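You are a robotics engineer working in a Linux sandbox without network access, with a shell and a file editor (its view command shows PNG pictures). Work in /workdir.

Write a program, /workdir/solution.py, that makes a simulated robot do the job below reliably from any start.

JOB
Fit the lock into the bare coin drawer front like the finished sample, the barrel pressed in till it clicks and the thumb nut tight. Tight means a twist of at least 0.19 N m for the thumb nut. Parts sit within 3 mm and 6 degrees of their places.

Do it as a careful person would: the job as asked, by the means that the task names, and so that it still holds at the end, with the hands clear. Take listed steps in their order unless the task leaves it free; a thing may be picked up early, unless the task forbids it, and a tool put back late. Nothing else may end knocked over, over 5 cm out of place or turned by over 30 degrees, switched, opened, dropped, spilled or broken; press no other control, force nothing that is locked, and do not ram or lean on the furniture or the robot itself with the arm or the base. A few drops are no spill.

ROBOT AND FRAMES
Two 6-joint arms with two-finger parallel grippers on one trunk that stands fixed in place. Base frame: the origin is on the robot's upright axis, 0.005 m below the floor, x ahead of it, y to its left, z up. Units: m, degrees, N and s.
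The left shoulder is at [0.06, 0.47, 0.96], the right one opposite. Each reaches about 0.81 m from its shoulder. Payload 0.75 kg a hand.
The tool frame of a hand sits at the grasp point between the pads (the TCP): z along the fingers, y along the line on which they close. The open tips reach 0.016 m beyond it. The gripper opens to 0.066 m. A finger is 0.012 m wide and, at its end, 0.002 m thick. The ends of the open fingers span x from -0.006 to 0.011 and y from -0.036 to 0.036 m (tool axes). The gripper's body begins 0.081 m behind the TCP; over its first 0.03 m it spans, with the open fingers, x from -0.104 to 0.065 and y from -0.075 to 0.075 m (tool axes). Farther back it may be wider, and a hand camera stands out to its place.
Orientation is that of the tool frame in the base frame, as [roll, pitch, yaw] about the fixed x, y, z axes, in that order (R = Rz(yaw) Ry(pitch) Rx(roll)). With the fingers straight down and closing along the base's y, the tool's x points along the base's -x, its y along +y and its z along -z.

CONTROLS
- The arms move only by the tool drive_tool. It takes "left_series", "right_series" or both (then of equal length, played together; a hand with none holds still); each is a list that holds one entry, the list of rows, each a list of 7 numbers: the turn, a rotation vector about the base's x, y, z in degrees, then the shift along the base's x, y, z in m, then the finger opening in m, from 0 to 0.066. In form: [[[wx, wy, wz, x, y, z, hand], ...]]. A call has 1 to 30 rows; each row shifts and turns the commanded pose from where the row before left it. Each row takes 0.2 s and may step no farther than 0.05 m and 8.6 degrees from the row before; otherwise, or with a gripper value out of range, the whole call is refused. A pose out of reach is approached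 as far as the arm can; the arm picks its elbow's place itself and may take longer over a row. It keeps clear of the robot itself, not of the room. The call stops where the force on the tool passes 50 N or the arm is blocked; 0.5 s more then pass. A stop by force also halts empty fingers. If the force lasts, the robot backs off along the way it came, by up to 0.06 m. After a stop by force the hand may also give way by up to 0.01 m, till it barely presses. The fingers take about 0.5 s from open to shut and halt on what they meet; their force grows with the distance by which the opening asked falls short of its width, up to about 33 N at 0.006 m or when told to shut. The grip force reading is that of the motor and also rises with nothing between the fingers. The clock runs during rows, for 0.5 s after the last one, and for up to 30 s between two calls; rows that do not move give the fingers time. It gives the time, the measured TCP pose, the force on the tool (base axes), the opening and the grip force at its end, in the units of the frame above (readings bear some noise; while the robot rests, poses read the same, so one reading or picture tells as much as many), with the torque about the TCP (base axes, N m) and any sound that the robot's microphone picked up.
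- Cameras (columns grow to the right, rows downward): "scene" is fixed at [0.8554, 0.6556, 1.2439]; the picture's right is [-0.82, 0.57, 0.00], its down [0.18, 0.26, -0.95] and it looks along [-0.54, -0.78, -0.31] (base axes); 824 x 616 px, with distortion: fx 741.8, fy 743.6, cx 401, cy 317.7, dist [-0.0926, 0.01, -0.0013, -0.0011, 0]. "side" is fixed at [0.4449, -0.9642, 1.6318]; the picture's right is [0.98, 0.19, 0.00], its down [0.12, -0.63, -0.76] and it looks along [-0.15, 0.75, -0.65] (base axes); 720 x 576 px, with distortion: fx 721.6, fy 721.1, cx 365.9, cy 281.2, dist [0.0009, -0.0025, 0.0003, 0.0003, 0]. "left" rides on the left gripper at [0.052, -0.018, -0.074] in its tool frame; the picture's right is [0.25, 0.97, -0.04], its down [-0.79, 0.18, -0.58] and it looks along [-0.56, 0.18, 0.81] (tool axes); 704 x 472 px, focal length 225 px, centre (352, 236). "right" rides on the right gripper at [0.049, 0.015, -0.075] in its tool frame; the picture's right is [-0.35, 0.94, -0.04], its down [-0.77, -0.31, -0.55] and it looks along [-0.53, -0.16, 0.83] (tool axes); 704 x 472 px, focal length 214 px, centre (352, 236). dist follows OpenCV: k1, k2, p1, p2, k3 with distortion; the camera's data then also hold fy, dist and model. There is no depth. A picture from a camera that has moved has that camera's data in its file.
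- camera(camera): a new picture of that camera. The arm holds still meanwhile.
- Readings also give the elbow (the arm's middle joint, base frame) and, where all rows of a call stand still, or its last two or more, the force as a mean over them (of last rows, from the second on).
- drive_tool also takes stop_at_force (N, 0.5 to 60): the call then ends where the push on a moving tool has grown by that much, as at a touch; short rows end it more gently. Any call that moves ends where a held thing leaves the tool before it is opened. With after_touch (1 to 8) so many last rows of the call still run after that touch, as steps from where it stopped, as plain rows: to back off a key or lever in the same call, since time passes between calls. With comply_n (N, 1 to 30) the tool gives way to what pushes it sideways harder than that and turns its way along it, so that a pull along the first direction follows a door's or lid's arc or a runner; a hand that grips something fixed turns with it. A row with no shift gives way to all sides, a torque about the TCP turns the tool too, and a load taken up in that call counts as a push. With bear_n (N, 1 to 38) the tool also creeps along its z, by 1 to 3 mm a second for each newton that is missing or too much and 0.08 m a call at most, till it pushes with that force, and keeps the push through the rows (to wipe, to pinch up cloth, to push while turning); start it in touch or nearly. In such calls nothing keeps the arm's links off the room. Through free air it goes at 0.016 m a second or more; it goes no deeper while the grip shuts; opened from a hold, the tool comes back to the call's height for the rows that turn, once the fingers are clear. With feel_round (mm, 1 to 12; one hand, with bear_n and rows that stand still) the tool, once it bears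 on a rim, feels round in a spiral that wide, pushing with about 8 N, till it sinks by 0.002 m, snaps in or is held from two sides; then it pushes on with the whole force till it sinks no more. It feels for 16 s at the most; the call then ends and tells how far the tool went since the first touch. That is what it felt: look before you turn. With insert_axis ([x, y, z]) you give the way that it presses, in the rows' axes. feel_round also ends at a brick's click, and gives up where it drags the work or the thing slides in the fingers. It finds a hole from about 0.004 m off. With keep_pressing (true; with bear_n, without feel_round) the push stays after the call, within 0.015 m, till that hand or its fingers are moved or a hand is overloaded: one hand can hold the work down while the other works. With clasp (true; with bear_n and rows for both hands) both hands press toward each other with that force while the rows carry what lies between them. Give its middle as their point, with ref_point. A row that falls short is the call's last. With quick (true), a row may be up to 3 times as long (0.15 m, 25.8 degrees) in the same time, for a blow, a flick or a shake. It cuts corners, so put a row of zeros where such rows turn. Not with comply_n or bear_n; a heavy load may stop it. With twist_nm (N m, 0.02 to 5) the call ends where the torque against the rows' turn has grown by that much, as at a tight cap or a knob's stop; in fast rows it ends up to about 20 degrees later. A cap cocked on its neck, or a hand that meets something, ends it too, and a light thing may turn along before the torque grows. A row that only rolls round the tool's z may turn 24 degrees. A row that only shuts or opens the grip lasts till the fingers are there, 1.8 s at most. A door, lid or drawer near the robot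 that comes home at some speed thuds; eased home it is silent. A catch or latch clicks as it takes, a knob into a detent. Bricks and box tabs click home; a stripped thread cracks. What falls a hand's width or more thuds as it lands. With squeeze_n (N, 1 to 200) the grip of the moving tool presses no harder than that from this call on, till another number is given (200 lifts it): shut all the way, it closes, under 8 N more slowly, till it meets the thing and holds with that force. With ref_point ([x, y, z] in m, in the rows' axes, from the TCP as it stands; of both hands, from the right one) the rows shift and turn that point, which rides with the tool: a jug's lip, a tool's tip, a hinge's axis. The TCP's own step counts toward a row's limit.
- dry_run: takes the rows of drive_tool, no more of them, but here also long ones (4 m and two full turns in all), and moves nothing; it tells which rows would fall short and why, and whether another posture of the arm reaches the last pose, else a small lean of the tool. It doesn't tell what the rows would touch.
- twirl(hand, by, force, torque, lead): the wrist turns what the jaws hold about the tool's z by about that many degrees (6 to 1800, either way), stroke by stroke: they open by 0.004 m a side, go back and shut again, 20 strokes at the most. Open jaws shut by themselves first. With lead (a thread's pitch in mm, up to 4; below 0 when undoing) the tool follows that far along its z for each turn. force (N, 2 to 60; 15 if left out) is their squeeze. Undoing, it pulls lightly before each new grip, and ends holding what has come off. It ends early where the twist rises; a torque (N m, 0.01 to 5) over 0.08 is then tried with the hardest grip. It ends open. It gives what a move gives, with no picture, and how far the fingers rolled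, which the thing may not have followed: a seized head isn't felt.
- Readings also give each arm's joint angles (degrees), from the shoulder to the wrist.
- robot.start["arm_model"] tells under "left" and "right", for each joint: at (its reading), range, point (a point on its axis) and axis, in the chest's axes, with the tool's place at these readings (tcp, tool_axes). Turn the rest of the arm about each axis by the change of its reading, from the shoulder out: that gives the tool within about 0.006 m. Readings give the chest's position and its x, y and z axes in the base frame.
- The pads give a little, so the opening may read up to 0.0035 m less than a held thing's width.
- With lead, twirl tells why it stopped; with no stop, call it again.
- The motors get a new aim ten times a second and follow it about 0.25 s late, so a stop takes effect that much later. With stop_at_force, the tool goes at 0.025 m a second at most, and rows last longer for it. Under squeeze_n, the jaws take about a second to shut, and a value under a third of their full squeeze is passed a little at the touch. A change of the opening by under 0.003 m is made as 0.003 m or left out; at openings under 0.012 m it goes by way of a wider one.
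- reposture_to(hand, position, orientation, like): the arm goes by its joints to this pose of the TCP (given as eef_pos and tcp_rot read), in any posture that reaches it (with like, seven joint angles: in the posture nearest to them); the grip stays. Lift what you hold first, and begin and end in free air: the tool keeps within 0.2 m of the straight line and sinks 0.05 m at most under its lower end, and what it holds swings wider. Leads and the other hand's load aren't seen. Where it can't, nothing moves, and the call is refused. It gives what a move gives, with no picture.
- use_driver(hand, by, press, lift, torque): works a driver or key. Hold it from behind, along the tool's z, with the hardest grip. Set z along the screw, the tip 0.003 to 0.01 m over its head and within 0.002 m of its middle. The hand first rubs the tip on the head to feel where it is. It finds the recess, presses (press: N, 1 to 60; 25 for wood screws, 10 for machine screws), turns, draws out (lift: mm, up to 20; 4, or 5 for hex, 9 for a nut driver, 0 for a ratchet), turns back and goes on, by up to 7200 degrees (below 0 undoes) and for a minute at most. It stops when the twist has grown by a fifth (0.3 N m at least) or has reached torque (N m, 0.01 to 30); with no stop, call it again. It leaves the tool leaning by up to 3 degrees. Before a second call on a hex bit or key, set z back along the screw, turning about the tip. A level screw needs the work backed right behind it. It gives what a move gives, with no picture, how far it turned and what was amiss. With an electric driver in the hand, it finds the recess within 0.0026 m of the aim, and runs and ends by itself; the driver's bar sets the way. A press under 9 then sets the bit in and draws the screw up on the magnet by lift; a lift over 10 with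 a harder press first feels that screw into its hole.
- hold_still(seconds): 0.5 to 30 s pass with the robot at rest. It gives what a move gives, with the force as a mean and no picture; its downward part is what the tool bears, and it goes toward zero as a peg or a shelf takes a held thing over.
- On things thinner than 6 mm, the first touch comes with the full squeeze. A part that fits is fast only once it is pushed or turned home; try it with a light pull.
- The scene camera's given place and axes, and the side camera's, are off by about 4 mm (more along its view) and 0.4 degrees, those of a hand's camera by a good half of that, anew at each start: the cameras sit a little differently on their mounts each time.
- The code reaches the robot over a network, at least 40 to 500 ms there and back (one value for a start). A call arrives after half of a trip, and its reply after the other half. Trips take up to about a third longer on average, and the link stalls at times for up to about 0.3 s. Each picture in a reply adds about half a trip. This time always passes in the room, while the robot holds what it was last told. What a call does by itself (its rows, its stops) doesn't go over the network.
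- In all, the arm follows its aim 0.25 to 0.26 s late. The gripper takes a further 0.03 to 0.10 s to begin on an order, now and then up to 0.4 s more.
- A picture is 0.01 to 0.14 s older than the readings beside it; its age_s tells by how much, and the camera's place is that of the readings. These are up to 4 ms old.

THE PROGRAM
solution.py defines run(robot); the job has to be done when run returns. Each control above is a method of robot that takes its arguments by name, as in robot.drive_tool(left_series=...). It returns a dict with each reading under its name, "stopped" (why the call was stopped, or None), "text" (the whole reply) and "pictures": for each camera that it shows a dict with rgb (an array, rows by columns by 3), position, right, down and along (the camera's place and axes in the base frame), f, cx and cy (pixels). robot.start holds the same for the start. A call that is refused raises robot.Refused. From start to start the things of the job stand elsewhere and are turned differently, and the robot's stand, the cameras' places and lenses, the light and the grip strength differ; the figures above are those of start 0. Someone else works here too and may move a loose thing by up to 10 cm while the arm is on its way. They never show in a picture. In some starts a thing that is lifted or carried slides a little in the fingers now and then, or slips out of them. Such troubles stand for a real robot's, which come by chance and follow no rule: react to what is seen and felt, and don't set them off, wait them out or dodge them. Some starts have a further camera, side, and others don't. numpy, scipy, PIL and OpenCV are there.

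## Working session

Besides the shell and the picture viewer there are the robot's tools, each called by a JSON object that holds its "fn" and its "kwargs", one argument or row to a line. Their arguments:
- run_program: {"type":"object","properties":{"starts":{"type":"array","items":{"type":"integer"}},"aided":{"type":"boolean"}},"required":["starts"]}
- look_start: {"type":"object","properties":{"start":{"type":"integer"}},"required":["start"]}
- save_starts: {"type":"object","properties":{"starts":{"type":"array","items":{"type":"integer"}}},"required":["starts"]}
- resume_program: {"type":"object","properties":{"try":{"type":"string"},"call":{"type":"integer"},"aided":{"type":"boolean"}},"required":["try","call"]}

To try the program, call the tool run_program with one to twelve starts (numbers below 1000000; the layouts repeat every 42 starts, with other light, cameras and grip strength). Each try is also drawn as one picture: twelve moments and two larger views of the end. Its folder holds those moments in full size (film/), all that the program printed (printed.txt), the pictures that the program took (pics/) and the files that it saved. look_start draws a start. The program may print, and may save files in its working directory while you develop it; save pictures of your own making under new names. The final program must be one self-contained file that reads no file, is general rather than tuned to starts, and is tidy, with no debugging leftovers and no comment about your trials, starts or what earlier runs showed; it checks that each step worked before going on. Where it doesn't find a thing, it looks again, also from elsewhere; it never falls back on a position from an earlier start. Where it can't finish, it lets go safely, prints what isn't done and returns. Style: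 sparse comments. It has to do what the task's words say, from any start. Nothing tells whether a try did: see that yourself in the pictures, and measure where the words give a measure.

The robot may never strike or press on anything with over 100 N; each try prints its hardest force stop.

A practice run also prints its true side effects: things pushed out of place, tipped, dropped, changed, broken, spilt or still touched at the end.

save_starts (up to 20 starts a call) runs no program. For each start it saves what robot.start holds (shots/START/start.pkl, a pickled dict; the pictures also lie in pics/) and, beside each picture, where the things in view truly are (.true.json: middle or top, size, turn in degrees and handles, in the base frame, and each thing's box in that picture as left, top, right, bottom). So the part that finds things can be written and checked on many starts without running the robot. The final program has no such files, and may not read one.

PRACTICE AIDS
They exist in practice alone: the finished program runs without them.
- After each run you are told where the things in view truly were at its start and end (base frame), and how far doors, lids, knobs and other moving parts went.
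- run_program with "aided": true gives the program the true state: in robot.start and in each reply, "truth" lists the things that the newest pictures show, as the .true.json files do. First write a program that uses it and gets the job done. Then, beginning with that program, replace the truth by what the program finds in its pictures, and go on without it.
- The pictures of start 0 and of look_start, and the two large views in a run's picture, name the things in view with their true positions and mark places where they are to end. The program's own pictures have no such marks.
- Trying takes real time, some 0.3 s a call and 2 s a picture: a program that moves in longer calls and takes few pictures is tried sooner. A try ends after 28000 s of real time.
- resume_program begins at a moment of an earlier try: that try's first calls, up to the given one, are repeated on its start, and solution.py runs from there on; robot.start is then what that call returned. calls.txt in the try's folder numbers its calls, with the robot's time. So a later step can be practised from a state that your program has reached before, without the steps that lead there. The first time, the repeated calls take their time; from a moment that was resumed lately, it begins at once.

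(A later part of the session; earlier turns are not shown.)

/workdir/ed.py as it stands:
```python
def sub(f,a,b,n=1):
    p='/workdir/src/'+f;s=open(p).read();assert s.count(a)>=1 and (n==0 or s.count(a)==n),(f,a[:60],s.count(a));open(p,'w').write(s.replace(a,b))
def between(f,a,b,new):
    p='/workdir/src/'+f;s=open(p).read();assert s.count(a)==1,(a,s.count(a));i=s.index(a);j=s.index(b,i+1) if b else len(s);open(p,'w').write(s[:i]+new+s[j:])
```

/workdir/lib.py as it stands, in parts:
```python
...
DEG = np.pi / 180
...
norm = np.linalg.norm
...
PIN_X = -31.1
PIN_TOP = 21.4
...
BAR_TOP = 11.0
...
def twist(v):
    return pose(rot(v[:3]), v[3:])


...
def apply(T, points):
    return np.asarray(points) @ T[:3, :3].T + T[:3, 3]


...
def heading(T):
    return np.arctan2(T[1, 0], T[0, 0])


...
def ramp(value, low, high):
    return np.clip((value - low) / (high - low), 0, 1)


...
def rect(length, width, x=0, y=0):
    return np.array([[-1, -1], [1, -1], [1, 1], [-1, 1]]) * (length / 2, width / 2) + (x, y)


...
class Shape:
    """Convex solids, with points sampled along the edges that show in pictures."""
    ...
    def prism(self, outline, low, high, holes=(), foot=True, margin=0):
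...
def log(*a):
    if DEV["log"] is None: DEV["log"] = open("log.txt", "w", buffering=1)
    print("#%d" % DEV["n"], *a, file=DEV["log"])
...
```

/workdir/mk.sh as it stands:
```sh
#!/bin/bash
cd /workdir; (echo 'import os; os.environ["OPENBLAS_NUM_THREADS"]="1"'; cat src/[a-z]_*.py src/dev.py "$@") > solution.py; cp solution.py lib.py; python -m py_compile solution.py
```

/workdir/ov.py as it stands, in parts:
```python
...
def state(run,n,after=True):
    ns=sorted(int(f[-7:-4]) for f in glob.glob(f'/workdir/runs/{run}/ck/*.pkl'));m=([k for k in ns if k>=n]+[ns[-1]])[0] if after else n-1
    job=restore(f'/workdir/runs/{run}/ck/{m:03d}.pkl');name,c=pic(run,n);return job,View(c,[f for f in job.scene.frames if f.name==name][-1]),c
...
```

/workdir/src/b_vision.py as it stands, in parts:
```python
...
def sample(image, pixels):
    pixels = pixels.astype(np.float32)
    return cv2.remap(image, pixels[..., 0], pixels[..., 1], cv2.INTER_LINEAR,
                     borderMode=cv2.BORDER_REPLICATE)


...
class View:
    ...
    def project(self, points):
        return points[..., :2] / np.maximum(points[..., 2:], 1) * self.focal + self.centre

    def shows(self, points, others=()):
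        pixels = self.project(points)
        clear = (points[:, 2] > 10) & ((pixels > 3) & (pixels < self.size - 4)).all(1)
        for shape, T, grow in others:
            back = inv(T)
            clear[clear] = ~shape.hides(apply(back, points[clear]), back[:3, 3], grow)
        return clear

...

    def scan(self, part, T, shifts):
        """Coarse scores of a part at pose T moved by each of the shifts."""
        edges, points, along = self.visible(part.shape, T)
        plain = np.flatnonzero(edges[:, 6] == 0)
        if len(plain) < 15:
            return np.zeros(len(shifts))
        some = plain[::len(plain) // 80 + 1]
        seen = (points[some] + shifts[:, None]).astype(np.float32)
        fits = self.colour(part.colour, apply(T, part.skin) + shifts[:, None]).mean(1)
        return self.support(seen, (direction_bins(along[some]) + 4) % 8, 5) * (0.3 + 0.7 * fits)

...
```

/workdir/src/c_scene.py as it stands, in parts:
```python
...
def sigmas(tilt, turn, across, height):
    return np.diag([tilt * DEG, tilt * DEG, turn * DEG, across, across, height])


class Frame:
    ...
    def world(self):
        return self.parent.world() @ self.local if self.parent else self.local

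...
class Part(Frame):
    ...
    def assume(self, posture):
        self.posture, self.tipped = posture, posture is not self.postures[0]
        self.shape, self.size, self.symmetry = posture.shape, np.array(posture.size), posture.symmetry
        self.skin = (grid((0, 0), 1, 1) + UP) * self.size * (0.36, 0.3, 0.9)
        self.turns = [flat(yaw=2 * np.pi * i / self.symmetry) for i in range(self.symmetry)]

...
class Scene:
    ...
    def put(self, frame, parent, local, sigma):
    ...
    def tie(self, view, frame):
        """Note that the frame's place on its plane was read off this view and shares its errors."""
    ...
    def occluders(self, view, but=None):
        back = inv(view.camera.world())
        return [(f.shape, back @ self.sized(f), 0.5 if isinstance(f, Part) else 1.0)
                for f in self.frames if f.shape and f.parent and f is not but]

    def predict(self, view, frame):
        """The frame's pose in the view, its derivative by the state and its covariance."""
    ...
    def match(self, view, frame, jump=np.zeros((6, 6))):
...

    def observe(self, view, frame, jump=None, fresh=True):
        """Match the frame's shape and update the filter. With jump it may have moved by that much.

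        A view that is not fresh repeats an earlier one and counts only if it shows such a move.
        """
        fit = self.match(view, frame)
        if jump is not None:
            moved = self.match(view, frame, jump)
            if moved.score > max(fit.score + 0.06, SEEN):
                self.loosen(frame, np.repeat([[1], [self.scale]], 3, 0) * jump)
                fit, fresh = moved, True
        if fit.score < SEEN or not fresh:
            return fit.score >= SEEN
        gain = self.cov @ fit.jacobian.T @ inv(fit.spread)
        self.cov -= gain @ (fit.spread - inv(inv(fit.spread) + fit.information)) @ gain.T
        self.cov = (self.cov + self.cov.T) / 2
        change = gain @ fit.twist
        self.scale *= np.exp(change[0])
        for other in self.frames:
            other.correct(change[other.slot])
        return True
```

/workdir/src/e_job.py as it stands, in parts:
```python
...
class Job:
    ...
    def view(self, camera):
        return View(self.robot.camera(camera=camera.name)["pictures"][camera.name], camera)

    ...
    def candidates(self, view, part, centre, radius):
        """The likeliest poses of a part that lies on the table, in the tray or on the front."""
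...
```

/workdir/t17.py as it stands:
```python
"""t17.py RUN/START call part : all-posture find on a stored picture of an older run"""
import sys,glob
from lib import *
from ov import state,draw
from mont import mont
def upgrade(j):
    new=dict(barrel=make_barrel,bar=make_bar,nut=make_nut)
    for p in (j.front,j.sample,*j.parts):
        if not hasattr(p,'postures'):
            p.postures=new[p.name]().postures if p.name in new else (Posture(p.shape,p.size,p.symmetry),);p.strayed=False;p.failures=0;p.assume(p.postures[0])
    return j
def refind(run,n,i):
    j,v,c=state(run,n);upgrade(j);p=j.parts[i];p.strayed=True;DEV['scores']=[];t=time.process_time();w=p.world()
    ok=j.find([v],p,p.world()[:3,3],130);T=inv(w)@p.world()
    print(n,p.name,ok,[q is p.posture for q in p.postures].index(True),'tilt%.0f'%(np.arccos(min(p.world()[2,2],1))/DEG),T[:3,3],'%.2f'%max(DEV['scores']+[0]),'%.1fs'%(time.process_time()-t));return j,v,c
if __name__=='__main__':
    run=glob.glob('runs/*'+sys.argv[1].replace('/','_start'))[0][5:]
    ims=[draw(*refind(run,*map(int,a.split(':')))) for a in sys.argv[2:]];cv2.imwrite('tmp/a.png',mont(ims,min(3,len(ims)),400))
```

View /workdir/tmp/a.png

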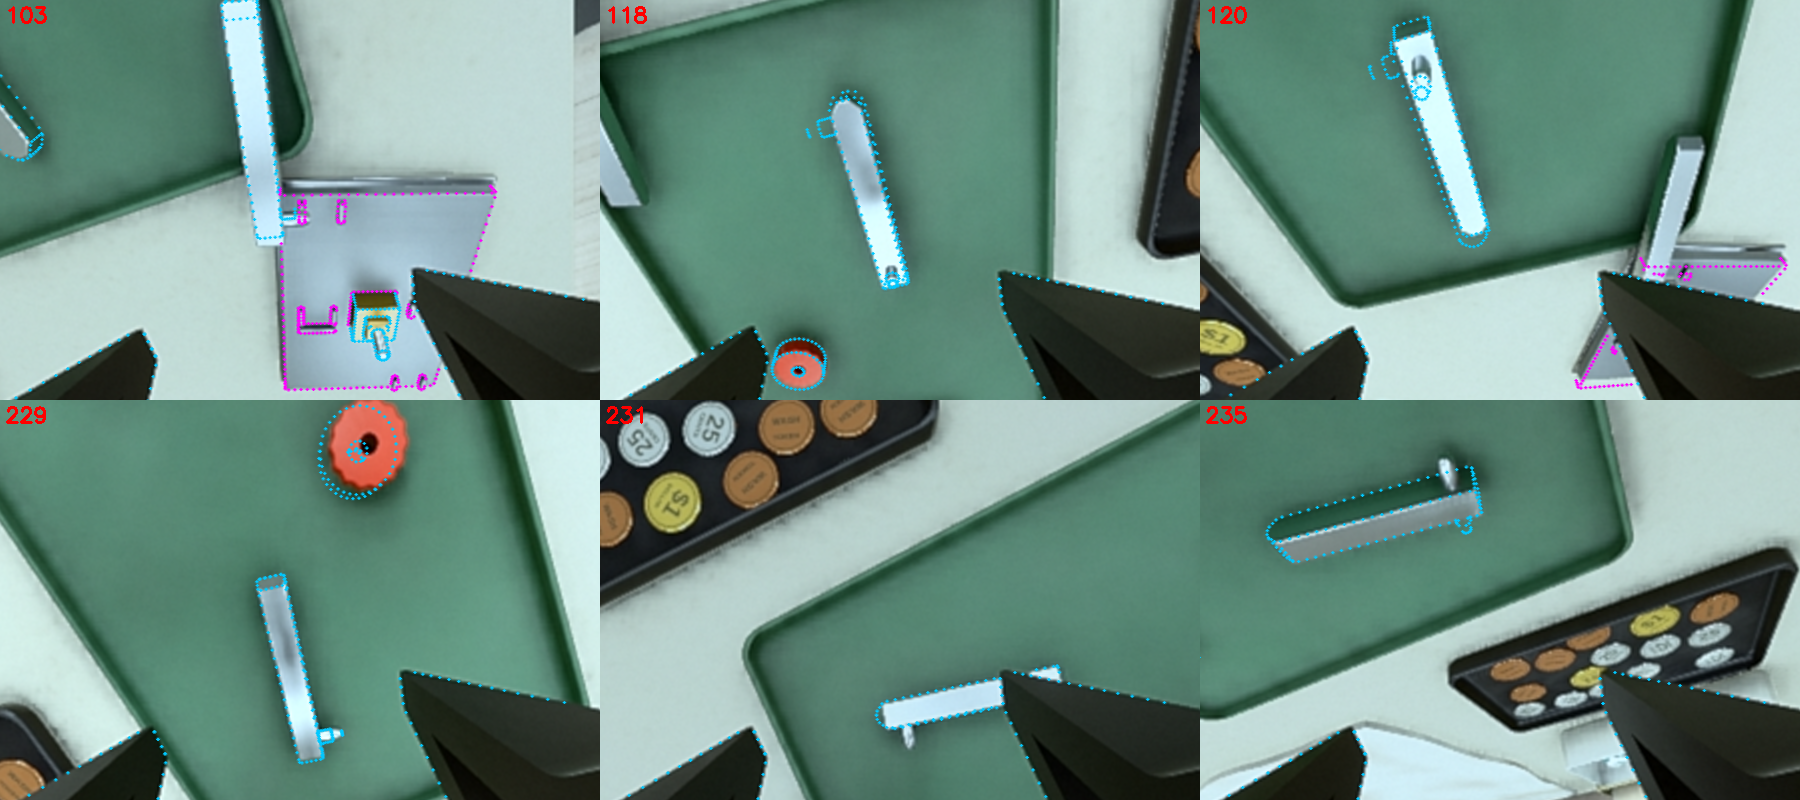

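```bash
cd /workdir && python - <<'E'
from ed import *
sub('b_vision.py','''    def scan(self''','''    def stands_out(self, rows):
        """How clearly the middle of each row of points differs from both its ends, from 0 to 1."""
        logs = np.log(sample(self.image, self.project(rows)) + 40)
        return ramp(norm(logs[:, 1:-1, None] - logs[:, None, [0, -1]], axis=-1).min(-1).max(-1), 0.1, 0.3)

    def scan(self''')
sub('c_scene.py','''    def observe(self''','''    def pin_shows(self, view, bar, fit):
        """From 0 to 1, whether a matched bar has its pin where it should be."""
        if fit.twist is None:
            return 0.0
        T = self.predict(view, bar)[0] @ twist(fit.twist) @ (bar.shape.pose if bar.tipped else np.eye(4))
        rows = apply(T, [[(PIN_X + x, 0, z) for x in (-5.5, -2.3, -1.2, 0, 1.2, 2.3, 5.5)]
                         for z in np.linspace(BAR_TOP + 1, PIN_TOP - 2, 6)])
        body = Shape().prism(rect(*bar.size[:2]), 0, BAR_TOP)
        shown = view.shows(rows[:, 3], [(body, T, 0), *self.occluders(view, bar)])
        return np.where(shown, view.stands_out(rows), 0.4).mean()

    def observe(self''')
E
./mk.sh; cat > t20.py <<'E'
"""list bar hypotheses: edge score and pin evidence"""
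from t17 import *
def hyps(r,n,i,rad=130):
    run=glob.glob('runs/*'+r.replace('/','_start'))[0][5:];j,v,c=state(run,n);upgrade(j);p=j.parts[i];cen=p.world()[:3,3];o=[]
    for k,po in enumerate(p.postures):
        p.assume(po)
        for T in j.candidates(v,p,cen,rad):
            j.scene.put(p,j.table,T,sigmas(.05,4,4,.5));j.scene.tie(v,p);f=j.scene.match(v,p)
            if f.twist is not None: W=p.world()@twist(f.twist);o.append((f.score,j.scene.pin_shows(v,p,f),k,*W[:2,3],heading(W)/DEG))
    o.sort(key=lambda x:-x[0]-.3*x[1]);print(r,n,' | '.join('%.2f %.1f P%d %.0f,%.0f %.0f'%x for x in o[:4]))
for a in sys.argv[1:]:
    r,i,ns=a.split(':')
    for n in ns.split(','): hyps(r,int(n),int(i))
E
python t20.py 022/0:1:143,149,154,156,159,162,168 022/15:1:103,176,229,231,233,235,237,239 022/5:2:256,293,296,299,302,308 020/7:1:61,90,87 2>&1 | tail -30
```

```text
022/0 143 0.42 1.0 P2 490,-32 -17 | 0.24 1.0 P1 482,-47 -10 | 0.26 0.7 P0 424,26 162 | 0.30 0.6 P2 494,-49 170
022/0 149 0.36 1.0 P2 472,40 -108 | 0.47 0.4 P1 487,92 72 | 0.26 0.6 P0 427,23 163 | 0.43 0.0 P0 485,86 72
022/0 154 0.50 0.4 P2 489,-30 -16 | 0.43 0.1 P2 488,-30 164 | 0.41 0.1 P1 489,-30 -16 | 0.37 0.0 P1 489,-30 164
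022/0 156 0.49 0.4 P1 476,54 71 | 0.46 0.4 P2 474,46 -109 | 0.45 0.4 P1 475,48 71 | 0.44 0.4 P2 474,46 -108
022/0 159 0.56 0.4 P2 485,-29 -15 | 0.49 0.4 P1 485,-30 164 | 0.33 0.7 P0 423,-101 -153 | 0.52 0.0 P1 485,-30 -15
022/0 162 0.52 0.4 P1 486,84 71 | 0.37 0.8 P2 472,41 -109 | 0.42 0.0 P0 486,88 71 | 0.40 0.0 P0 484,80 -109
022/0 168 0.52 0.4 P1 475,55 70 | 0.51 0.4 P2 472,47 -109 | 0.51 0.4 P2 475,52 -109 | 0.23 0.8 P0 420,26 -7
022/15 103 0.64 0.4 P2 468,-123 -114 | 0.54 0.5 P1 468,-123 66 | 0.58 0.0 P1 468,-123 -114 | 0.30 0.9 P1 488,-74 69
022/15 176 0.40 0.4 P1 504,-33 63 | 0.35 0.4 P0 501,-37 63 | 0.33 0.4 P1 463,-126 -107 | 0.33 0.4 P1 434,-73 -28
022/15 229 0.18 0.4 P0 534,-118 -10 | 0.13 0.4 P2 531,44 -94 | 0.17 0.2 P1 538,-120 -10 | 0.10 0.4 P2 517,-82 -98
022/15 231 0.59 0.4 P0 468,-72 -119 | 0.32 1.0 P2 468,-71 59 | 0.31 0.8 P1 484,-112 -9 | 0.31 0.8 P1 466,-76 61
022/15 233 0.24 0.7 P0 421,-72 138 | 0.25 0.6 P2 417,-71 131 | 0.26 0.4 P1 424,-73 -40 | 0.24 0.4 P2 424,-72 -43
022/15 235 0.34 0.0 P0 548,-125 171 | 0.33 0.0 P2 554,-123 -9 | 0.32 0.0 P2 551,-123 171 | 0.29 0.0 P0 556,-126 -8
022/15 237 0.36 1.0 P2 468,-71 62 | 0.46 0.7 P1 485,-71 61 | 0.32 1.0 P0 479,-77 63 | 0.30 1.0 P2 434,-78 152
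022/15 239 0.40 0.4 P1 426,-70 -32 | 0.16 1.0 P1 429,-81 132 | 0.27 0.4 P0 423,-70 144 | 0.21 0.6 P2 422,-75 -46
022/5 256 0.60 1.0 P2 443,10 -90 | 0.58 0.4 P1 443,10 -90 | 0.48 0.6 P0 443,12 -90 | 0.44 0.4 P2 434,74 -92
022/5 293 0.66 0.8 P2 417,13 -2 | 0.58 0.4 P0 447,136 88 | 0.57 0.0 P1 417,13 -2 | 0.57 0.0 P1 415,13 178
022/5 296 0.51 1.0 P2 417,13 -1 | 0.56 0.3 P1 417,13 -1 | 0.29 0.7 P0 425,101 -91 | 0.51 0.0 P1 358,14 86
022/5 299 0.65 0.6 P2 421,17 -1 | 0.61 0.6 P2 421,17 -1 | 0.39 0.5 P2 421,17 179 | 0.53 0.0 P1 421,17 -1
022/5 302 0.50 1.0 P2 417,13 -0 | 0.54 0.3 P1 417,13 -0 | 0.41 0.3 P2 414,13 179 | 0.32 0.5 P0 445,132 88
022/5 308 0.29 0.9 P2 433,120 89 | 0.35 0.4 P0 433,123 89 | 0.32 0.5 P2 445,127 83 | 0.31 0.4 P1 431,126 -88
020/7 61 0.73 1.0 P0 400,-162 139 | 0.51 0.0 P0 401,-163 -41 | 0.23 0.8 P0 477,-76 -163 | 0.44 0.0 P2 400,-163 -41
020/7 90 0.68 1.0 P0 392,-36 112 | 0.56 0.1 P1 392,-38 -68 | 0.55 0.1 P2 391,-35 112 | 0.29 0.8 P2 416,-4 110
020/7 87 0.65 1.0 P0 392,-35 112 | 0.58 1.0 P0 392,-36 112 | 0.60 0.1 P2 392,-35 -68 | 0.62 0.0 P1 392,-35 -68
```

```bash
cd /workdir && wc -l src/*.py && cat src/a_geo.py
```

```text
  265 src/a_geo.py
  204 src/b_vision.py
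  196 src/c_scene.py
  262 src/d_arm.py
   80 src/dev.py
  788 src/e_job.py
 1795 total
"""Fit the lock into the coin drawer front: barrel, two bars, cam and thumb nut.

Outline models of the parts are matched to the pictures. A Kalman filter over these
matches holds the parts' poses together with the errors of the arms and cameras.
Lengths are in mm and angles in radians.
"""
from collections import namedtuple
from itertools import product

import cv2
import numpy as np
from scipy.ndimage import maximum_filter1d
from scipy.spatial import ConvexHull
from scipy.spatial.transform import Rotation

DEG = np.pi / 180
UP = np.array([0.0, 0.0, 1.0])
norm = np.linalg.norm

# The lock's design at nominal size; its true scale is measured.
PLATE_TOP = 12.0
HOLE_FLOOR = 4.5
LUG_TOP = 16.5
GUIDE_Y = 27.2
PIN_X = -31.1
PIN_TOP = 21.4
PIN_WIDTH = 5.8
BAR_TOP = 11.0
SHOULDER = 19.2
BOSS_TOP = 24.8
STUD_TOP = 40.0
CAM_TOP = 5.6
NUT_TOP = 14.0
THREAD_START = 35.5
THREAD_END = 29.7
PITCH = 1.0
BOARD_TOP = 12.0
TRAY_FLOOR = 4.8
TRAY_RIM = 14.0
RAIL_TOP = 12.5
TIP = np.array([3.0, 0.0, 16.5])


# ---------------------------------------------------------------- geometry

def rot(vector):
    return cv2.Rodrigues(np.asarray(vector, float))[0]


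def rotvec(R):
    return Rotation.from_matrix(R).as_rotvec()


def pose(R=np.eye(3), p=(0, 0, 0)):
    T = np.eye(4)
    T[:3, :3], T[:3, 3] = R, p
    return T


def flat(x=0, y=0, z=0, yaw=0):
    return pose(rot(UP * yaw), (x, y, z))


def twist(v):
    return pose(rot(v[:3]), v[3:])


def inv(T):
    return np.linalg.inv(T)


def apply(T, points):
    return np.asarray(points) @ T[:3, :3].T + T[:3, 3]


def spread_over(poses, points):
    return points @ poses[:, :3, :3].transpose(0, 2, 1) + poses[:, None, :3, 3]


def heading(T):
    return np.arctan2(T[1, 0], T[0, 0])


def adjoint(T):
    A = np.zeros((6, 6))
    A[:3, :3] = A[3:, 3:] = T[:3, :3]
    A[3:, :3] = np.cross(T[:3, 3], T[:3, :3].T).T
    return A


def ramp(value, low, high):
    return np.clip((value - low) / (high - low), 0, 1)


def grid(centre, radius, step):
    line = np.arange(-(radius // step), radius // step + 1) * step
    return np.array([(centre[0] + x, centre[1] + y, 0) for x in line for y in line])


def cross2(a, b):
    return a[..., 0] * b[..., 1] - a[..., 1] * b[..., 0]


def rect(length, width, x=0, y=0):
    return np.array([[-1, -1], [1, -1], [1, 1], [-1, 1]]) * (length / 2, width / 2) + (x, y)


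def circle(diameter, x=0, y=0, n=12):
    a = np.arange(n) * 2 * np.pi / n
    return np.c_[np.cos(a), np.sin(a)] * diameter / 2 + (x, y)


def walls(outline):
    along = np.roll(outline, -1, 0) - outline
    out = np.c_[along[:, 1], -along[:, 0]] / norm(along, axis=1)[:, None]
    return np.c_[out, np.zeros(len(out)), -(out * outline).sum(1)]


class Shape:
    """Convex solids, with points sampled along the edges that show in pictures."""

    def __init__(self):
        self.samples = np.zeros((0, 7))  # point, half step along the edge, free margin needed
        self.solids = []
        self.cylinders = []

    def line(self, a, b, margin=0):
        a, b = np.array(a, float), np.array(b, float)
        length = norm(b - a)
        n = max(1, round(min(length / 2, 6 + length / 5)))
        rows = [[*(a + (b - a) * (i + 0.5) / n), *((b - a) / n / 2), margin] for i in range(n)]
        self.samples = np.r_[self.samples, rows]

    def ring(self, outline, z, margin=0):
        for a, b in zip(outline, np.roll(outline, -1, 0)):
            self.line((*a, z), (*b, z), margin)
        return self

    def prism(self, outline, low, high, holes=(), foot=True, margin=0):
        for z in (low, high) if foot else (high,):
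            for ring in (outline, *holes):
                self.ring(ring, z, margin)
        if len(outline) > 8:
            centre = outline.mean(0)
            self.cylinders.append((centre, norm(outline[:2].mean(0) - centre), low, high))
        else:
            for corner in outline:
                self.line((*corner, low), (*corner, high), margin)
        planes = np.r_[walls(outline), [[0, 0, 1, -high], [0, 0, -1, low]]]
        self.solids.append((planes, [walls(hole) for hole in holes]))
        return self

    def hull(self, points):
        self.solids.append((np.unique(ConvexHull(points).equations.round(5), axis=0), []))
        return self

    def taper(self, foot, top, low, high):
        return self.ring(top, high).hull([(*p, low) for p in foot] + [(*p, high) for p in top])

    def edges(self, eye):
        rows = [self.samples]
        for centre, radius, low, high in self.cylinders:
            d = eye[:2] - centre
            spread = np.arccos(min(radius / norm(d), 0.999))
            for a in np.arctan2(d[1], d[0]) + np.array([-spread, spread]):
                x, y = centre + radius * np.array([np.cos(a), np.sin(a)])
                step = (high - low) / 6
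                rows.append([[x, y, low + step * (i + 0.5), 0, 0, step / 2, 0] for i in range(6)])
        return np.concatenate(rows)

    def hides(self, points, eye, grow):
        hidden = np.zeros(len(points), bool)
        rays = eye - points
        for planes, holes in self.solids:
            rate = rays @ planes[:, :3].T + 1e-9
            t = (grow - points @ planes[:, :3].T - planes[:, 3]) / rate
            enter = np.where(rate < 0, t, 0).max(1, initial=0)
            leave = np.where(rate > 0, t, 1).min(1, initial=1)
            hit = enter < leave
            for hole in holes:
                ends = points + rays * np.stack([enter, leave])[..., None]
                hit &= (ends @ hole[:, :3].T + hole[:, 3] + grow > 0).any((0, 2))
            hidden |= hit
        return hidden

    def gaps(self, points):
        """For each solid, about how near the nearest of the points (last but one axis) comes."""
        return np.array([(points @ p[:, :3].T + p[:, 3]).max(-1).min(-1) for p, _ in self.solids])


class Tipped:
    """A shape turned about a point on its axis, which comes to lie at the given height."""

    def __init__(self, shape, turn, pivot, height):
        self.shape = shape
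        self.pose = pose(rot(np.radians(turn)), height * UP) @ flat(z=-pivot)
        self.back = inv(self.pose)

    def edges(self, eye):
        rows = self.shape.edges(apply(self.back, eye))
        return np.c_[apply(self.pose, rows[:, :3]), rows[:, 3:6] @ self.back[:3, :3], rows[:, 6]]

    def hides(self, points, eye, grow):
        return self.shape.hides(apply(self.back, points), apply(self.back, eye), grow)

    def gaps(self, points):
        return self.shape.gaps(apply(self.back, points))


def front_shape():
    shape = Shape().prism(rect(120, 87.8), HOLE_FLOOR, PLATE_TOP, [rect(22, 22)], foot=False)
    shape.ring(rect(21.3, 21.3), HOLE_FLOOR + 0.4)
    for side in (1, -1):
        for x in (-1.5, 53.9):
            for y in (GUIDE_Y - 8, GUIDE_Y + 8):
                shape.prism(rect(8.3, 2.4, side * x, side * y), PLATE_TOP, LUG_TOP, margin=6)
        shape.prism(rect(2.4, 18.5, -9.8 * side, GUIDE_Y * side), PLATE_TOP, LUG_TOP, margin=6)
    return shape


def barrel_shape():
    boss, stud = rect(11.1, 11.1), circle(5.8)
    shape = Shape().prism(rect(20.3, 20.3), 0.5, SHOULDER)
    shape.prism(boss, SHOULDER, 23.1).taper(boss, rect(9.2, 9.2), 23.1, BOSS_TOP)
    return shape.prism(stud, BOSS_TOP, 38.8).taper(stud, circle(4.3), 38.8, STUD_TOP)


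def bar_shape():
    outline = np.array([[-39, -5.8], [35.1, -5.8], [39, -1.9], [39, 1.9], [35.1, 5.8], [-39, 5.8]])
    pin = circle(PIN_WIDTH, PIN_X)
    shape = Shape().prism(outline, 0.5, BAR_TOP).prism(pin, BAR_TOP, 16.9)
    return shape.taper(pin, circle(3.7, PIN_X), 16.9, PIN_TOP)


def cam_shape():
    holes = [rect(12, 12), circle(8.15, GUIDE_Y), circle(8.15, -GUIDE_Y)]
    return Shape().prism(rect(74.3, 21.8), 0.4, CAM_TOP, holes)


def nut_shape(z=0):
    shape = Shape().prism(circle(25.7, n=36), z + 3.3, z + NUT_TOP, [circle(6.3)])
    return shape.prism(circle(12, n=18), z, z + 3.3, [circle(6.3)])


def sample_shape():
    shape = nut_shape(BOARD_TOP + THREAD_END)
    for diameter, top in ((190, 0), (150, PLATE_TOP + BAR_TOP), (78, THREAD_END)):
        shape.hull([(*p, z) for p in circle(diameter) for z in (0, BOARD_TOP + top)])
    return shape


def finger_shape(opening):
    shape = Shape()
    for side in (1, -1):
        def place(points):
            return (np.array(points) + (0, opening / 2, 0)) * (1, side, 1)
        tip = place([(x, y, 15) for y in (0.05, 2.73) for x in (7.48, -1.48)])
        root = place([(x, y, -45) for y in (5.96, 28.94) for x in (19.88, -23.27)])
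        for a, b in ((tip[0], tip[1]), (tip[1], tip[0]), (tip[1], root[1]),
                     (tip[2], 0.4 * tip[2] + 0.6 * root[2])):
            shape.line(a, b)
        shape.hull(np.r_[tip, root])
        knuckle = ((19.9, -45), (28, -52), (30, -58), (27, -63), (-18, -63), (-23.3, -45.1))
        shape.hull(place([(x, y, z) for x, z in knuckle for y in (6.5, 32)]))
    return shape
```

```bash
cd /workdir && cat src/b_vision.py src/c_scene.py
```

```text
# ---------------------------------------------------------------- pictures

def camera_pose(picture):
    u, _, v = np.linalg.svd(np.array([picture[k] for k in ("right", "down", "along")]).T)
    return pose(u @ v, np.array(picture["position"]) * 1000)


def sample(image, pixels):
    pixels = pixels.astype(np.float32)
    return cv2.remap(image, pixels[..., 0], pixels[..., 1], cv2.INTER_LINEAR,
                     borderMode=cv2.BORDER_REPLICATE)


def edge_field(image):
    """Edge directions as doubled angles, with a strength that hardly depends on contrast."""
    gx, gy = cv2.Sobel(image, cv2.CV_32F, 1, 0) / 8, cv2.Sobel(image, cv2.CV_32F, 0, 1) / 8
    mean = np.full((1, 3), 1 / 3)
    xx, yy, xy = (cv2.transform(p, mean) for p in (gx * gx, gy * gy, gx * gy))
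    power = xx + yy
    return (xx - yy + 2j * xy) / (power + 9 + 0.3 * cv2.GaussianBlur(power, (0, 0), 3))


def patches(mask):
    """The convex hulls of the large patches in a mask."""
    mask = cv2.medianBlur(mask.astype(np.uint8), 5)
    found = cv2.findContours(mask, cv2.RETR_EXTERNAL, cv2.CHAIN_APPROX_SIMPLE)[0]
    return [cv2.fillConvexPoly(0 * mask, cv2.convexHull(c), 1) for c in found if cv2.contourArea(c) > 2000]


def direction_bins(vectors):
    return np.round(np.arctan2(vectors[:, 1], vectors[:, 0]) * 8 / np.pi).astype(int) % 8


class View:
    """One picture. Poses are those of a shape in the camera's frame, with its scale."""

    def __init__(self, picture, camera):
        self.camera = camera
        self.focal = np.array([picture["f"], picture.get("fy", picture["f"])], np.float32)
        self.centre = np.array([picture["cx"], picture["cy"]], np.float32) - 0.5
        rgb = np.asarray(picture["rgb"], np.uint8)
        if "dist" in picture:
            K = np.r_[np.c_[np.diag(self.focal), self.centre], [UP]]
            rgb = cv2.undistort(rgb, K, np.array(picture["dist"], float))
        self.image = cv2.GaussianBlur(rgb.astype(np.float32), (0, 0), 0.6)
        self.size = np.array(rgb.shape[1::-1])
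        self.maps = {}
        logs = np.log(self.image[::8, ::8].reshape(-1, 3) + 15)
        r, g, b = np.median(logs[logs.min(1) >= np.percentile(logs.min(1), 85)], axis=0)
        self.cast = np.clip(r - g - 0.02, -0.08, 0.08), np.clip(g - b - 0.09, -0.08, 0.08), g

    def project(self, points):
        return points[..., :2] / np.maximum(points[..., 2:], 1) * self.focal + self.centre

    def shows(self, points, others=()):
        pixels = self.project(points)
        clear = (points[:, 2] > 10) & ((pixels > 3) & (pixels < self.size - 4)).all(1)
        for shape, T, grow in others:
            back = inv(T)
            clear[clear] = ~shape.hides(apply(back, points[clear]), back[:3, 3], grow)
        return clear

    def visible(self, shape, T, others=()):
        edges = shape.edges(inv(T)[:3, 3])
        edges = edges[self.shows(apply(T, edges[:, :3]), [(shape, T, -0.25), *others])]
        points = apply(T, edges[:, :3])
        along = self.project(apply(T, edges[:, :3] + edges[:, 3:6])) - self.project(points)
        return edges, points, along

    def outline(self, shape, T, others=()):
        """The usable edge samples, their normals in the picture and the free room beside them."""
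        edges, points, along = self.visible(shape, T, others)
        pixels = self.project(points)
        length = norm(along, axis=1) + 1e-9
        normals = np.c_[-along[:, 1], along[:, 0]] / length[:, None]
        between = pixels[None] - pixels[:, None]
        slant = cross2(normals[:, None], along[None]) + 1e-12
        gap = cross2(between, along[None]) / slant
        meets = abs(cross2(between, normals[:, None]) / slant) < 1.1
        room = np.stack([np.where(meets & (s * gap > 0.4), s * gap, 99).min(1, initial=99)
                         for s in (-1, 1)], axis=1)
        needed = np.maximum(3.5, edges[:, 6] * self.focal[0] / points[:, 2])
        keep = (room.max(1) > needed) & (length > 0.4)
        return edges[keep], normals[keep], room[keep]

    def match(self, pixels, normals, room, reach):
        """Offset and quality of the best edge along each normal, with quiet picture beside it."""
        steps = np.arange(-reach - 7, reach + 7.01, 0.5)
        lines = pixels[:, None] + normals[:, None] * steps[:, None]
        along = np.c_[normals[:, 1], -normals[:, 0]][:, None]
        strips = sum(sample(self.image, lines + k * along) for k in (-1.5, -0.5, 0.5, 1.5)) / 4
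        slope = norm(strips[:, 2:] - strips[:, :-2], axis=2) / 1.73
        steps = steps[14:-14]

        def at(k):
            return slope[:, 13 + k:13 + k + len(steps)]
        before, here, after = at(-1), at(0), at(1)
        busy = np.max([at(sign * k) * (room[:, [side]] > k / 2 + 1.5)
                       for side, sign in enumerate((-1, 1)) for k in range(3, 13)], axis=0)
        near = maximum_filter1d(slope, 11, axis=1)[:, 13:-13]
        quality = here ** 2 / (0.75 * here ** 2 + 1.5 * busy ** 2 + 0.25 * near ** 2 + 16)
        quality *= (here >= before) & (here > after)
        best = np.arange(len(pixels)), (quality * np.exp(-(steps / reach) ** 2)).argmax(1)
        bend = np.minimum(before - 2 * here + after, -1e-6)
        return steps[best[1]] + np.clip(0.25 * (before - after) / bend, -1, 1)[best], quality[best]

    def refine(self, shape, T, spread, others, x):
        """Fit the twist x of prior covariance spread; gives score, x and its information."""
        prior = inv(spread)
        for step, reach in enumerate((4, 3, 2, 2)):
            if step % 2 == 0:
                edges, normals, room = self.outline(shape, T @ twist(x), others)
            if len(edges) < 10:
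                return 0.0, x, np.zeros((6, 6))

            def pixels(v):
                return self.project(apply(T @ twist(v), edges[:, :3]))
            now = pixels(x)
            offset, quality = self.match(now, normals, room, reach)
            J = np.array([((pixels(x + d) - now) * normals).sum(1) for d in np.eye(6) * 1e-4]).T * 1e4
            for _ in range(4):
                weight = quality / (1 + (offset / (0.3 * reach)) ** 2) * 250 / (len(edges) + 80)
                information = J.T @ (J * weight[:, None])
                change = np.linalg.solve(information + prior, J.T @ (weight * offset) - prior @ x)
                x, offset = x + change, offset - J @ change
        score = (quality * (abs(offset) < 1)).sum() / (len(edges) + 5) - 0.002 * x @ prior @ x
        return score, x, information

    def support(self, points, bins, blur):
        """Mean strength of edges that run the right way near the points, less those across them."""
        if not self.maps:
            field = edge_field(self.image)
            turned = ((field * complex(np.exp(-0.25j * np.pi * b))).real for b in range(8))
            self.maps[0] = [(127 * np.maximum(m, 0) ** 2).astype(np.uint8) for m in turned]
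        if blur not in self.maps:
            maps = np.array([cv2.GaussianBlur(cv2.dilate(m, np.ones((blur, blur))), (0, 0), blur / 2)
                             for m in self.maps[0]], np.int8)
            maps[:, [0, -1]] = maps[:, :, [0, -1]] = 0
            self.maps[blur] = maps - np.roll(maps, 4, 0) // 2
        u, v = (np.clip(points[..., i] / points[..., 2] * self.focal[i] + (self.centre[i] + 0.5),
                        0, int(self.size[i]) - 1).astype(int) for i in (0, 1))
        return self.maps[blur][bins, v, u].mean(-1) / 127

    def colour(self, name, points):
        """How well the picture has the named colour at the points, from 0 to 1."""
        rgb = sample(self.image, self.project(points.reshape(len(points), -1, 3)))
        r, g, b = np.moveaxis(np.log(rgb + 15), -1, 0).reshape(3, *points.shape[:-1])
        red, yellow, light = r - g - self.cast[0], g - b - self.cast[1], g - self.cast[2]
        if name == "red":
            return ramp(red, 0.35, 0.55) * ramp(red - yellow, -0.1, 0.1)
        if name == "brass":
            return ramp(yellow, 0.3, 0.5) * ramp(red - yellow, -0.1, -0.3) * ramp(red, -0.4, -0.2)
        if name == "green":
            return ramp(red, 0, -0.2) * ramp(yellow, -0.05, 0.05)
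        grey = ramp(np.hypot(red, yellow), 0.33, 0.18)
        return grey * ramp(light, -0.15, -0.4) if name == "dark" else grey

    def stands_out(self, rows):
        """How clearly the middle of each row of points differs from both its ends, from 0 to 1."""
        logs = np.log(sample(self.image, self.project(rows)) + 40)
        return ramp(norm(logs[:, 1:-1, None] - logs[:, None, [0, -1]], axis=-1).min(-1).max(-1), 0.1, 0.3)

    def scan(self, part, T, shifts):
        """Coarse scores of a part at pose T moved by each of the shifts."""
        edges, points, along = self.visible(part.shape, T)
        plain = np.flatnonzero(edges[:, 6] == 0)
        if len(plain) < 15:
            return np.zeros(len(shifts))
        some = plain[::len(plain) // 80 + 1]
        seen = (points[some] + shifts[:, None]).astype(np.float32)
        fits = self.colour(part.colour, apply(T, part.skin) + shifts[:, None]).mean(1)
        return self.support(seen, (direction_bins(along[some]) + 4) % 8, 5) * (0.3 + 0.7 * fits)

    def guesses(self, shape, T, spread, others, rng):
        """Starting twists for refine, from a coarse-to-fine particle search."""
        edges, normals, _ = self.outline(shape, T, others)
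        if len(edges) < 10:
            return []
        some = rng.permutation(len(edges))[:160]
        points = edges[some, :3].astype(np.float32)
        bins = direction_bins(normals[some])
        root = np.linalg.cholesky(spread)
        now = self.project(apply(T, points))
        J = np.array([(self.project(apply(T @ twist(d), points)) - now).ravel()
                      for d in root.T * 1e-3]) * 1e3
        motion = J @ J.T / len(points)
        scatter = np.sqrt(np.trace(motion))
        count = int(np.clip(120 * scatter, 300, 1500))
        swarm = rng.normal(size=(2 * count, 6)) * 1.2
        for blur, step, keep in ((7, 6, 100), (7, 4, 80), (5, 3, 60), (5, 2, 50),
                                 (3, 1.5, 40), (3, 1, 30), (1, 0.7, 20), (1, 0.5, 20)):
            if step > max(scatter, 1):
                continue
            x = swarm @ root.T
            R = (T[:3, :3] @ Rotation.from_rotvec(x[:, :3]).as_matrix()).astype(np.float32)
            seen = points @ R.transpose(0, 2, 1) + apply(T, x[:, None, 3:]).astype(np.float32)
            score = self.support(seen, bins, blur) - 0.002 * (swarm ** 2).sum(1)
            best = swarm[np.argsort(-score)[:keep]]
            jitter = np.linalg.cholesky(inv(3 * motion / step ** 2 + 2 * np.eye(6)))
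            swarm = np.r_[best, rng.choice(best, count) + rng.normal(size=(count, 6)) @ jitter.T]
        rival = norm((best - best[0]) @ J, axis=1).argmax()
        return [root @ best[0], root @ best[rival], np.zeros(6)]


# ---------------------------------------------------------------- estimation

Fit = namedtuple("Fit", "score twist information jacobian spread", defaults=[None] * 4)
# A part that is not upright is taken at its handle and turned till the handle's x points up.
Posture = namedtuple("Posture", "shape size symmetry handle", defaults=[None])
SEEN = 0.32


def sigmas(tilt, turn, across, height):
    return np.diag([tilt * DEG, tilt * DEG, turn * DEG, across, across, height])


class Frame:
    """A pose relative to a parent frame, with six entries in the filter's state."""

    def __init__(self, name, shape=None):
        self.name, self.shape = name, shape
        self.parent, self.local, self.slot = None, np.eye(4), None

    def world(self):
        return self.parent.world() @ self.local if self.parent else self.local

    def twists(self):
        return adjoint(self.world())

    def correct(self, change):
        self.local = self.local @ twist(change)


class Part(Frame):
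    """A part with its origin under the middle of its body and its length along x.

    The first of its postures is the upright one.
    """

    def __init__(self, name, colour, *postures):
        super().__init__(name)
        self.colour, self.postures = colour, postures
        self.seen_in_hand = self.strayed = False
        self.failures = 0
        self.assume(postures[0])

    def assume(self, posture):
        self.posture, self.tipped = posture, posture is not self.postures[0]
        self.shape, self.size, self.symmetry = posture.shape, np.array(posture.size), posture.symmetry
        self.skin = (grid((0, 0), 1, 1) + UP) * self.size * (0.36, 0.3, 0.9)
        self.turns = [flat(yaw=2 * np.pi * i / self.symmetry) for i in range(self.symmetry)]

    def footprint(self):
        return grid((0, 0), 0.5, 0.25) * self.size + 5 * UP


def make_barrel():
    shape, size = barrel_shape(), (20.2, 20.2, SHOULDER)
    return Part("barrel", "brass", Posture(shape, size, 4),
                Posture(Tipped(shape, (0, 90, 0), 9.8, 10.2), size, 1, flat(z=1)))


def make_bar():
    shape, size = bar_shape(), (78, 12, BAR_TOP)
    sides = [Posture(Tipped(shape, (-90 * side, 0, 0), 5.7, 5.9), size, 1,
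                     flat(PIN_X, 13 * side, -1.5, side * np.pi / 2)) for side in (1, -1)]
    return Part("bar", "grey", Posture(shape, size, 1), *sides)


def make_nut():
    shape = nut_shape()
    return Part("nut", "red", Posture(shape, (26, 26, NUT_TOP), 16),
                Posture(Tipped(shape, (0, 90, 0), 8.6, 12.9), (11, 26, 22), 1, flat(z=3)),
                Posture(Tipped(shape, (0, 180, 0), NUT_TOP, 0), (26, 26, 11), 16, flat(z=-1)))


class Scene:
    """Kalman filter over all frames and the lock's scale (state entry 0)."""

    def __init__(self):
        self.scale = 1.0
        self.frames = []
        self.cov = np.array([[0.04 ** 2]])
        self.rng = np.random.default_rng(0)

    def put(self, frame, parent, local, sigma):
        if frame.slot is None:
            frame.slot = slice(len(self.cov), len(self.cov) + 6)
            self.cov = np.pad(self.cov, (0, 6))
            self.frames.append(frame)
        frame.parent, frame.local = parent, local
        self.cov[frame.slot] = self.cov[:, frame.slot] = 0
        self.loosen(frame, sigma)
        return frame

    def loosen(self, frame, sigma):
        self.cov[frame.slot, frame.slot] += sigma @ sigma.T

    def transform(self, frame, A):
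        """Replace the frame's errors by A times the whole state's."""
        self.cov[frame.slot] = A @ self.cov
        self.cov[:, frame.slot] = self.cov @ A.T

    def tie(self, view, frame):
        """Note that the frame's place on its plane was read off this view and shares its errors."""
        T, J, _ = self.predict(view, frame)
        ray = inv(T)[:3, 3]
        J[:, frame.slot.start + 2:frame.slot.start + 5] = 0
        A = np.eye(len(self.cov))[frame.slot]
        A[2] -= J[2]
        A[3:5] -= (J[3:5] - np.outer(ray[:2] / ray[2], J[5])) * self.scale
        self.transform(frame, A)

    def turn_round(self, frame):
        half = flat(yaw=np.pi)
        frame.local = frame.local @ half
        self.transform(frame, adjoint(half) @ np.eye(len(self.cov))[frame.slot])

    def fade(self, frame, kept, sigma):
        """Let a passing error decay toward zero."""
        frame.local = twist(kept * np.r_[rotvec(frame.local[:3, :3]), frame.local[:3, 3]])
        self.cov[frame.slot] *= kept
        self.cov[:, frame.slot] *= kept
        self.loosen(frame, sigma * np.sqrt(1 - kept ** 2))

    def jacobian(self, frame):
        J = np.zeros((6, len(self.cov)))
        while frame:
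            J[:, frame.slot] = frame.twists()
            frame = frame.parent
        return J

    def sized(self, frame):
        k = self.scale if isinstance(frame, Part) else 1
        return frame.world() @ np.diag([k, k, k, 1])

    def occluders(self, view, but=None):
        back = inv(view.camera.world())
        return [(f.shape, back @ self.sized(f), 0.5 if isinstance(f, Part) else 1.0)
                for f in self.frames if f.shape and f.parent and f is not but]

    def predict(self, view, frame):
        """The frame's pose in the view, its derivative by the state and its covariance."""
        T = inv(view.camera.world()) @ self.sized(frame)
        J = adjoint(inv(frame.world())) @ (self.jacobian(frame) - self.jacobian(view.camera))
        if isinstance(frame, Part):
            J[3:] /= self.scale
            J[3:, 0] = inv(T)[:3, 3]
        return T, J, J @ self.cov @ J.T + sigmas(0.2, 0.15, 0.15, 0.25) ** 2

    def match(self, view, frame, jump=np.zeros((6, 6))):
        T, J, spread = self.predict(view, frame)
        spread = spread + jump @ jump.T
        others = self.occluders(view, frame)
        args = frame.shape, T, spread, others
        fits = [view.refine(*args, x) for x in view.guesses(*args, self.rng)]
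        if not fits:
            return Fit(0.0)
        score, x, information = max(fits, key=lambda fit: fit[0])
        if isinstance(frame, Part):
            skin = apply(T @ twist(x), frame.skin)
            shown = view.shows(skin, others)
            if shown.any():
                score *= ramp(view.colour(frame.colour, skin[shown]).mean(), -0.2, 0.35)
        return Fit(score, x, information, J, spread)

    def pin_shows(self, view, bar, fit):
        """From 0 to 1, whether a matched bar has its pin where it should be."""
        if fit.twist is None:
            return 0.0
        T = self.predict(view, bar)[0] @ twist(fit.twist) @ (bar.shape.pose if bar.tipped else np.eye(4))
        rows = apply(T, [[(PIN_X + x, 0, z) for x in (-5.5, -2.3, -1.2, 0, 1.2, 2.3, 5.5)]
                         for z in np.linspace(BAR_TOP + 1, PIN_TOP - 2, 6)])
        body = Shape().prism(rect(*bar.size[:2]), 0, BAR_TOP)
        shown = view.shows(rows[:, 3], [(body, T, 0), *self.occluders(view, bar)])
        return np.where(shown, view.stands_out(rows), 0.4).mean()

    def observe(self, view, frame, jump=None, fresh=True):
        """Match the frame's shape and update the filter. With jump it may have moved by that much.

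        A view that is not fresh repeats an earlier one and counts only if it shows such a move.
        """
        fit = self.match(view, frame)
        if jump is not None:
            moved = self.match(view, frame, jump)
            if moved.score > max(fit.score + 0.06, SEEN):
                self.loosen(frame, np.repeat([[1], [self.scale]], 3, 0) * jump)
                fit, fresh = moved, True
        if fit.score < SEEN or not fresh:
            return fit.score >= SEEN
        gain = self.cov @ fit.jacobian.T @ inv(fit.spread)
        self.cov -= gain @ (fit.spread - inv(inv(fit.spread) + fit.information)) @ gain.T
        self.cov = (self.cov + self.cov.T) / 2
        change = gain @ fit.twist
        self.scale *= np.exp(change[0])
        for other in self.frames:
            other.correct(change[other.slot])
        return True
```

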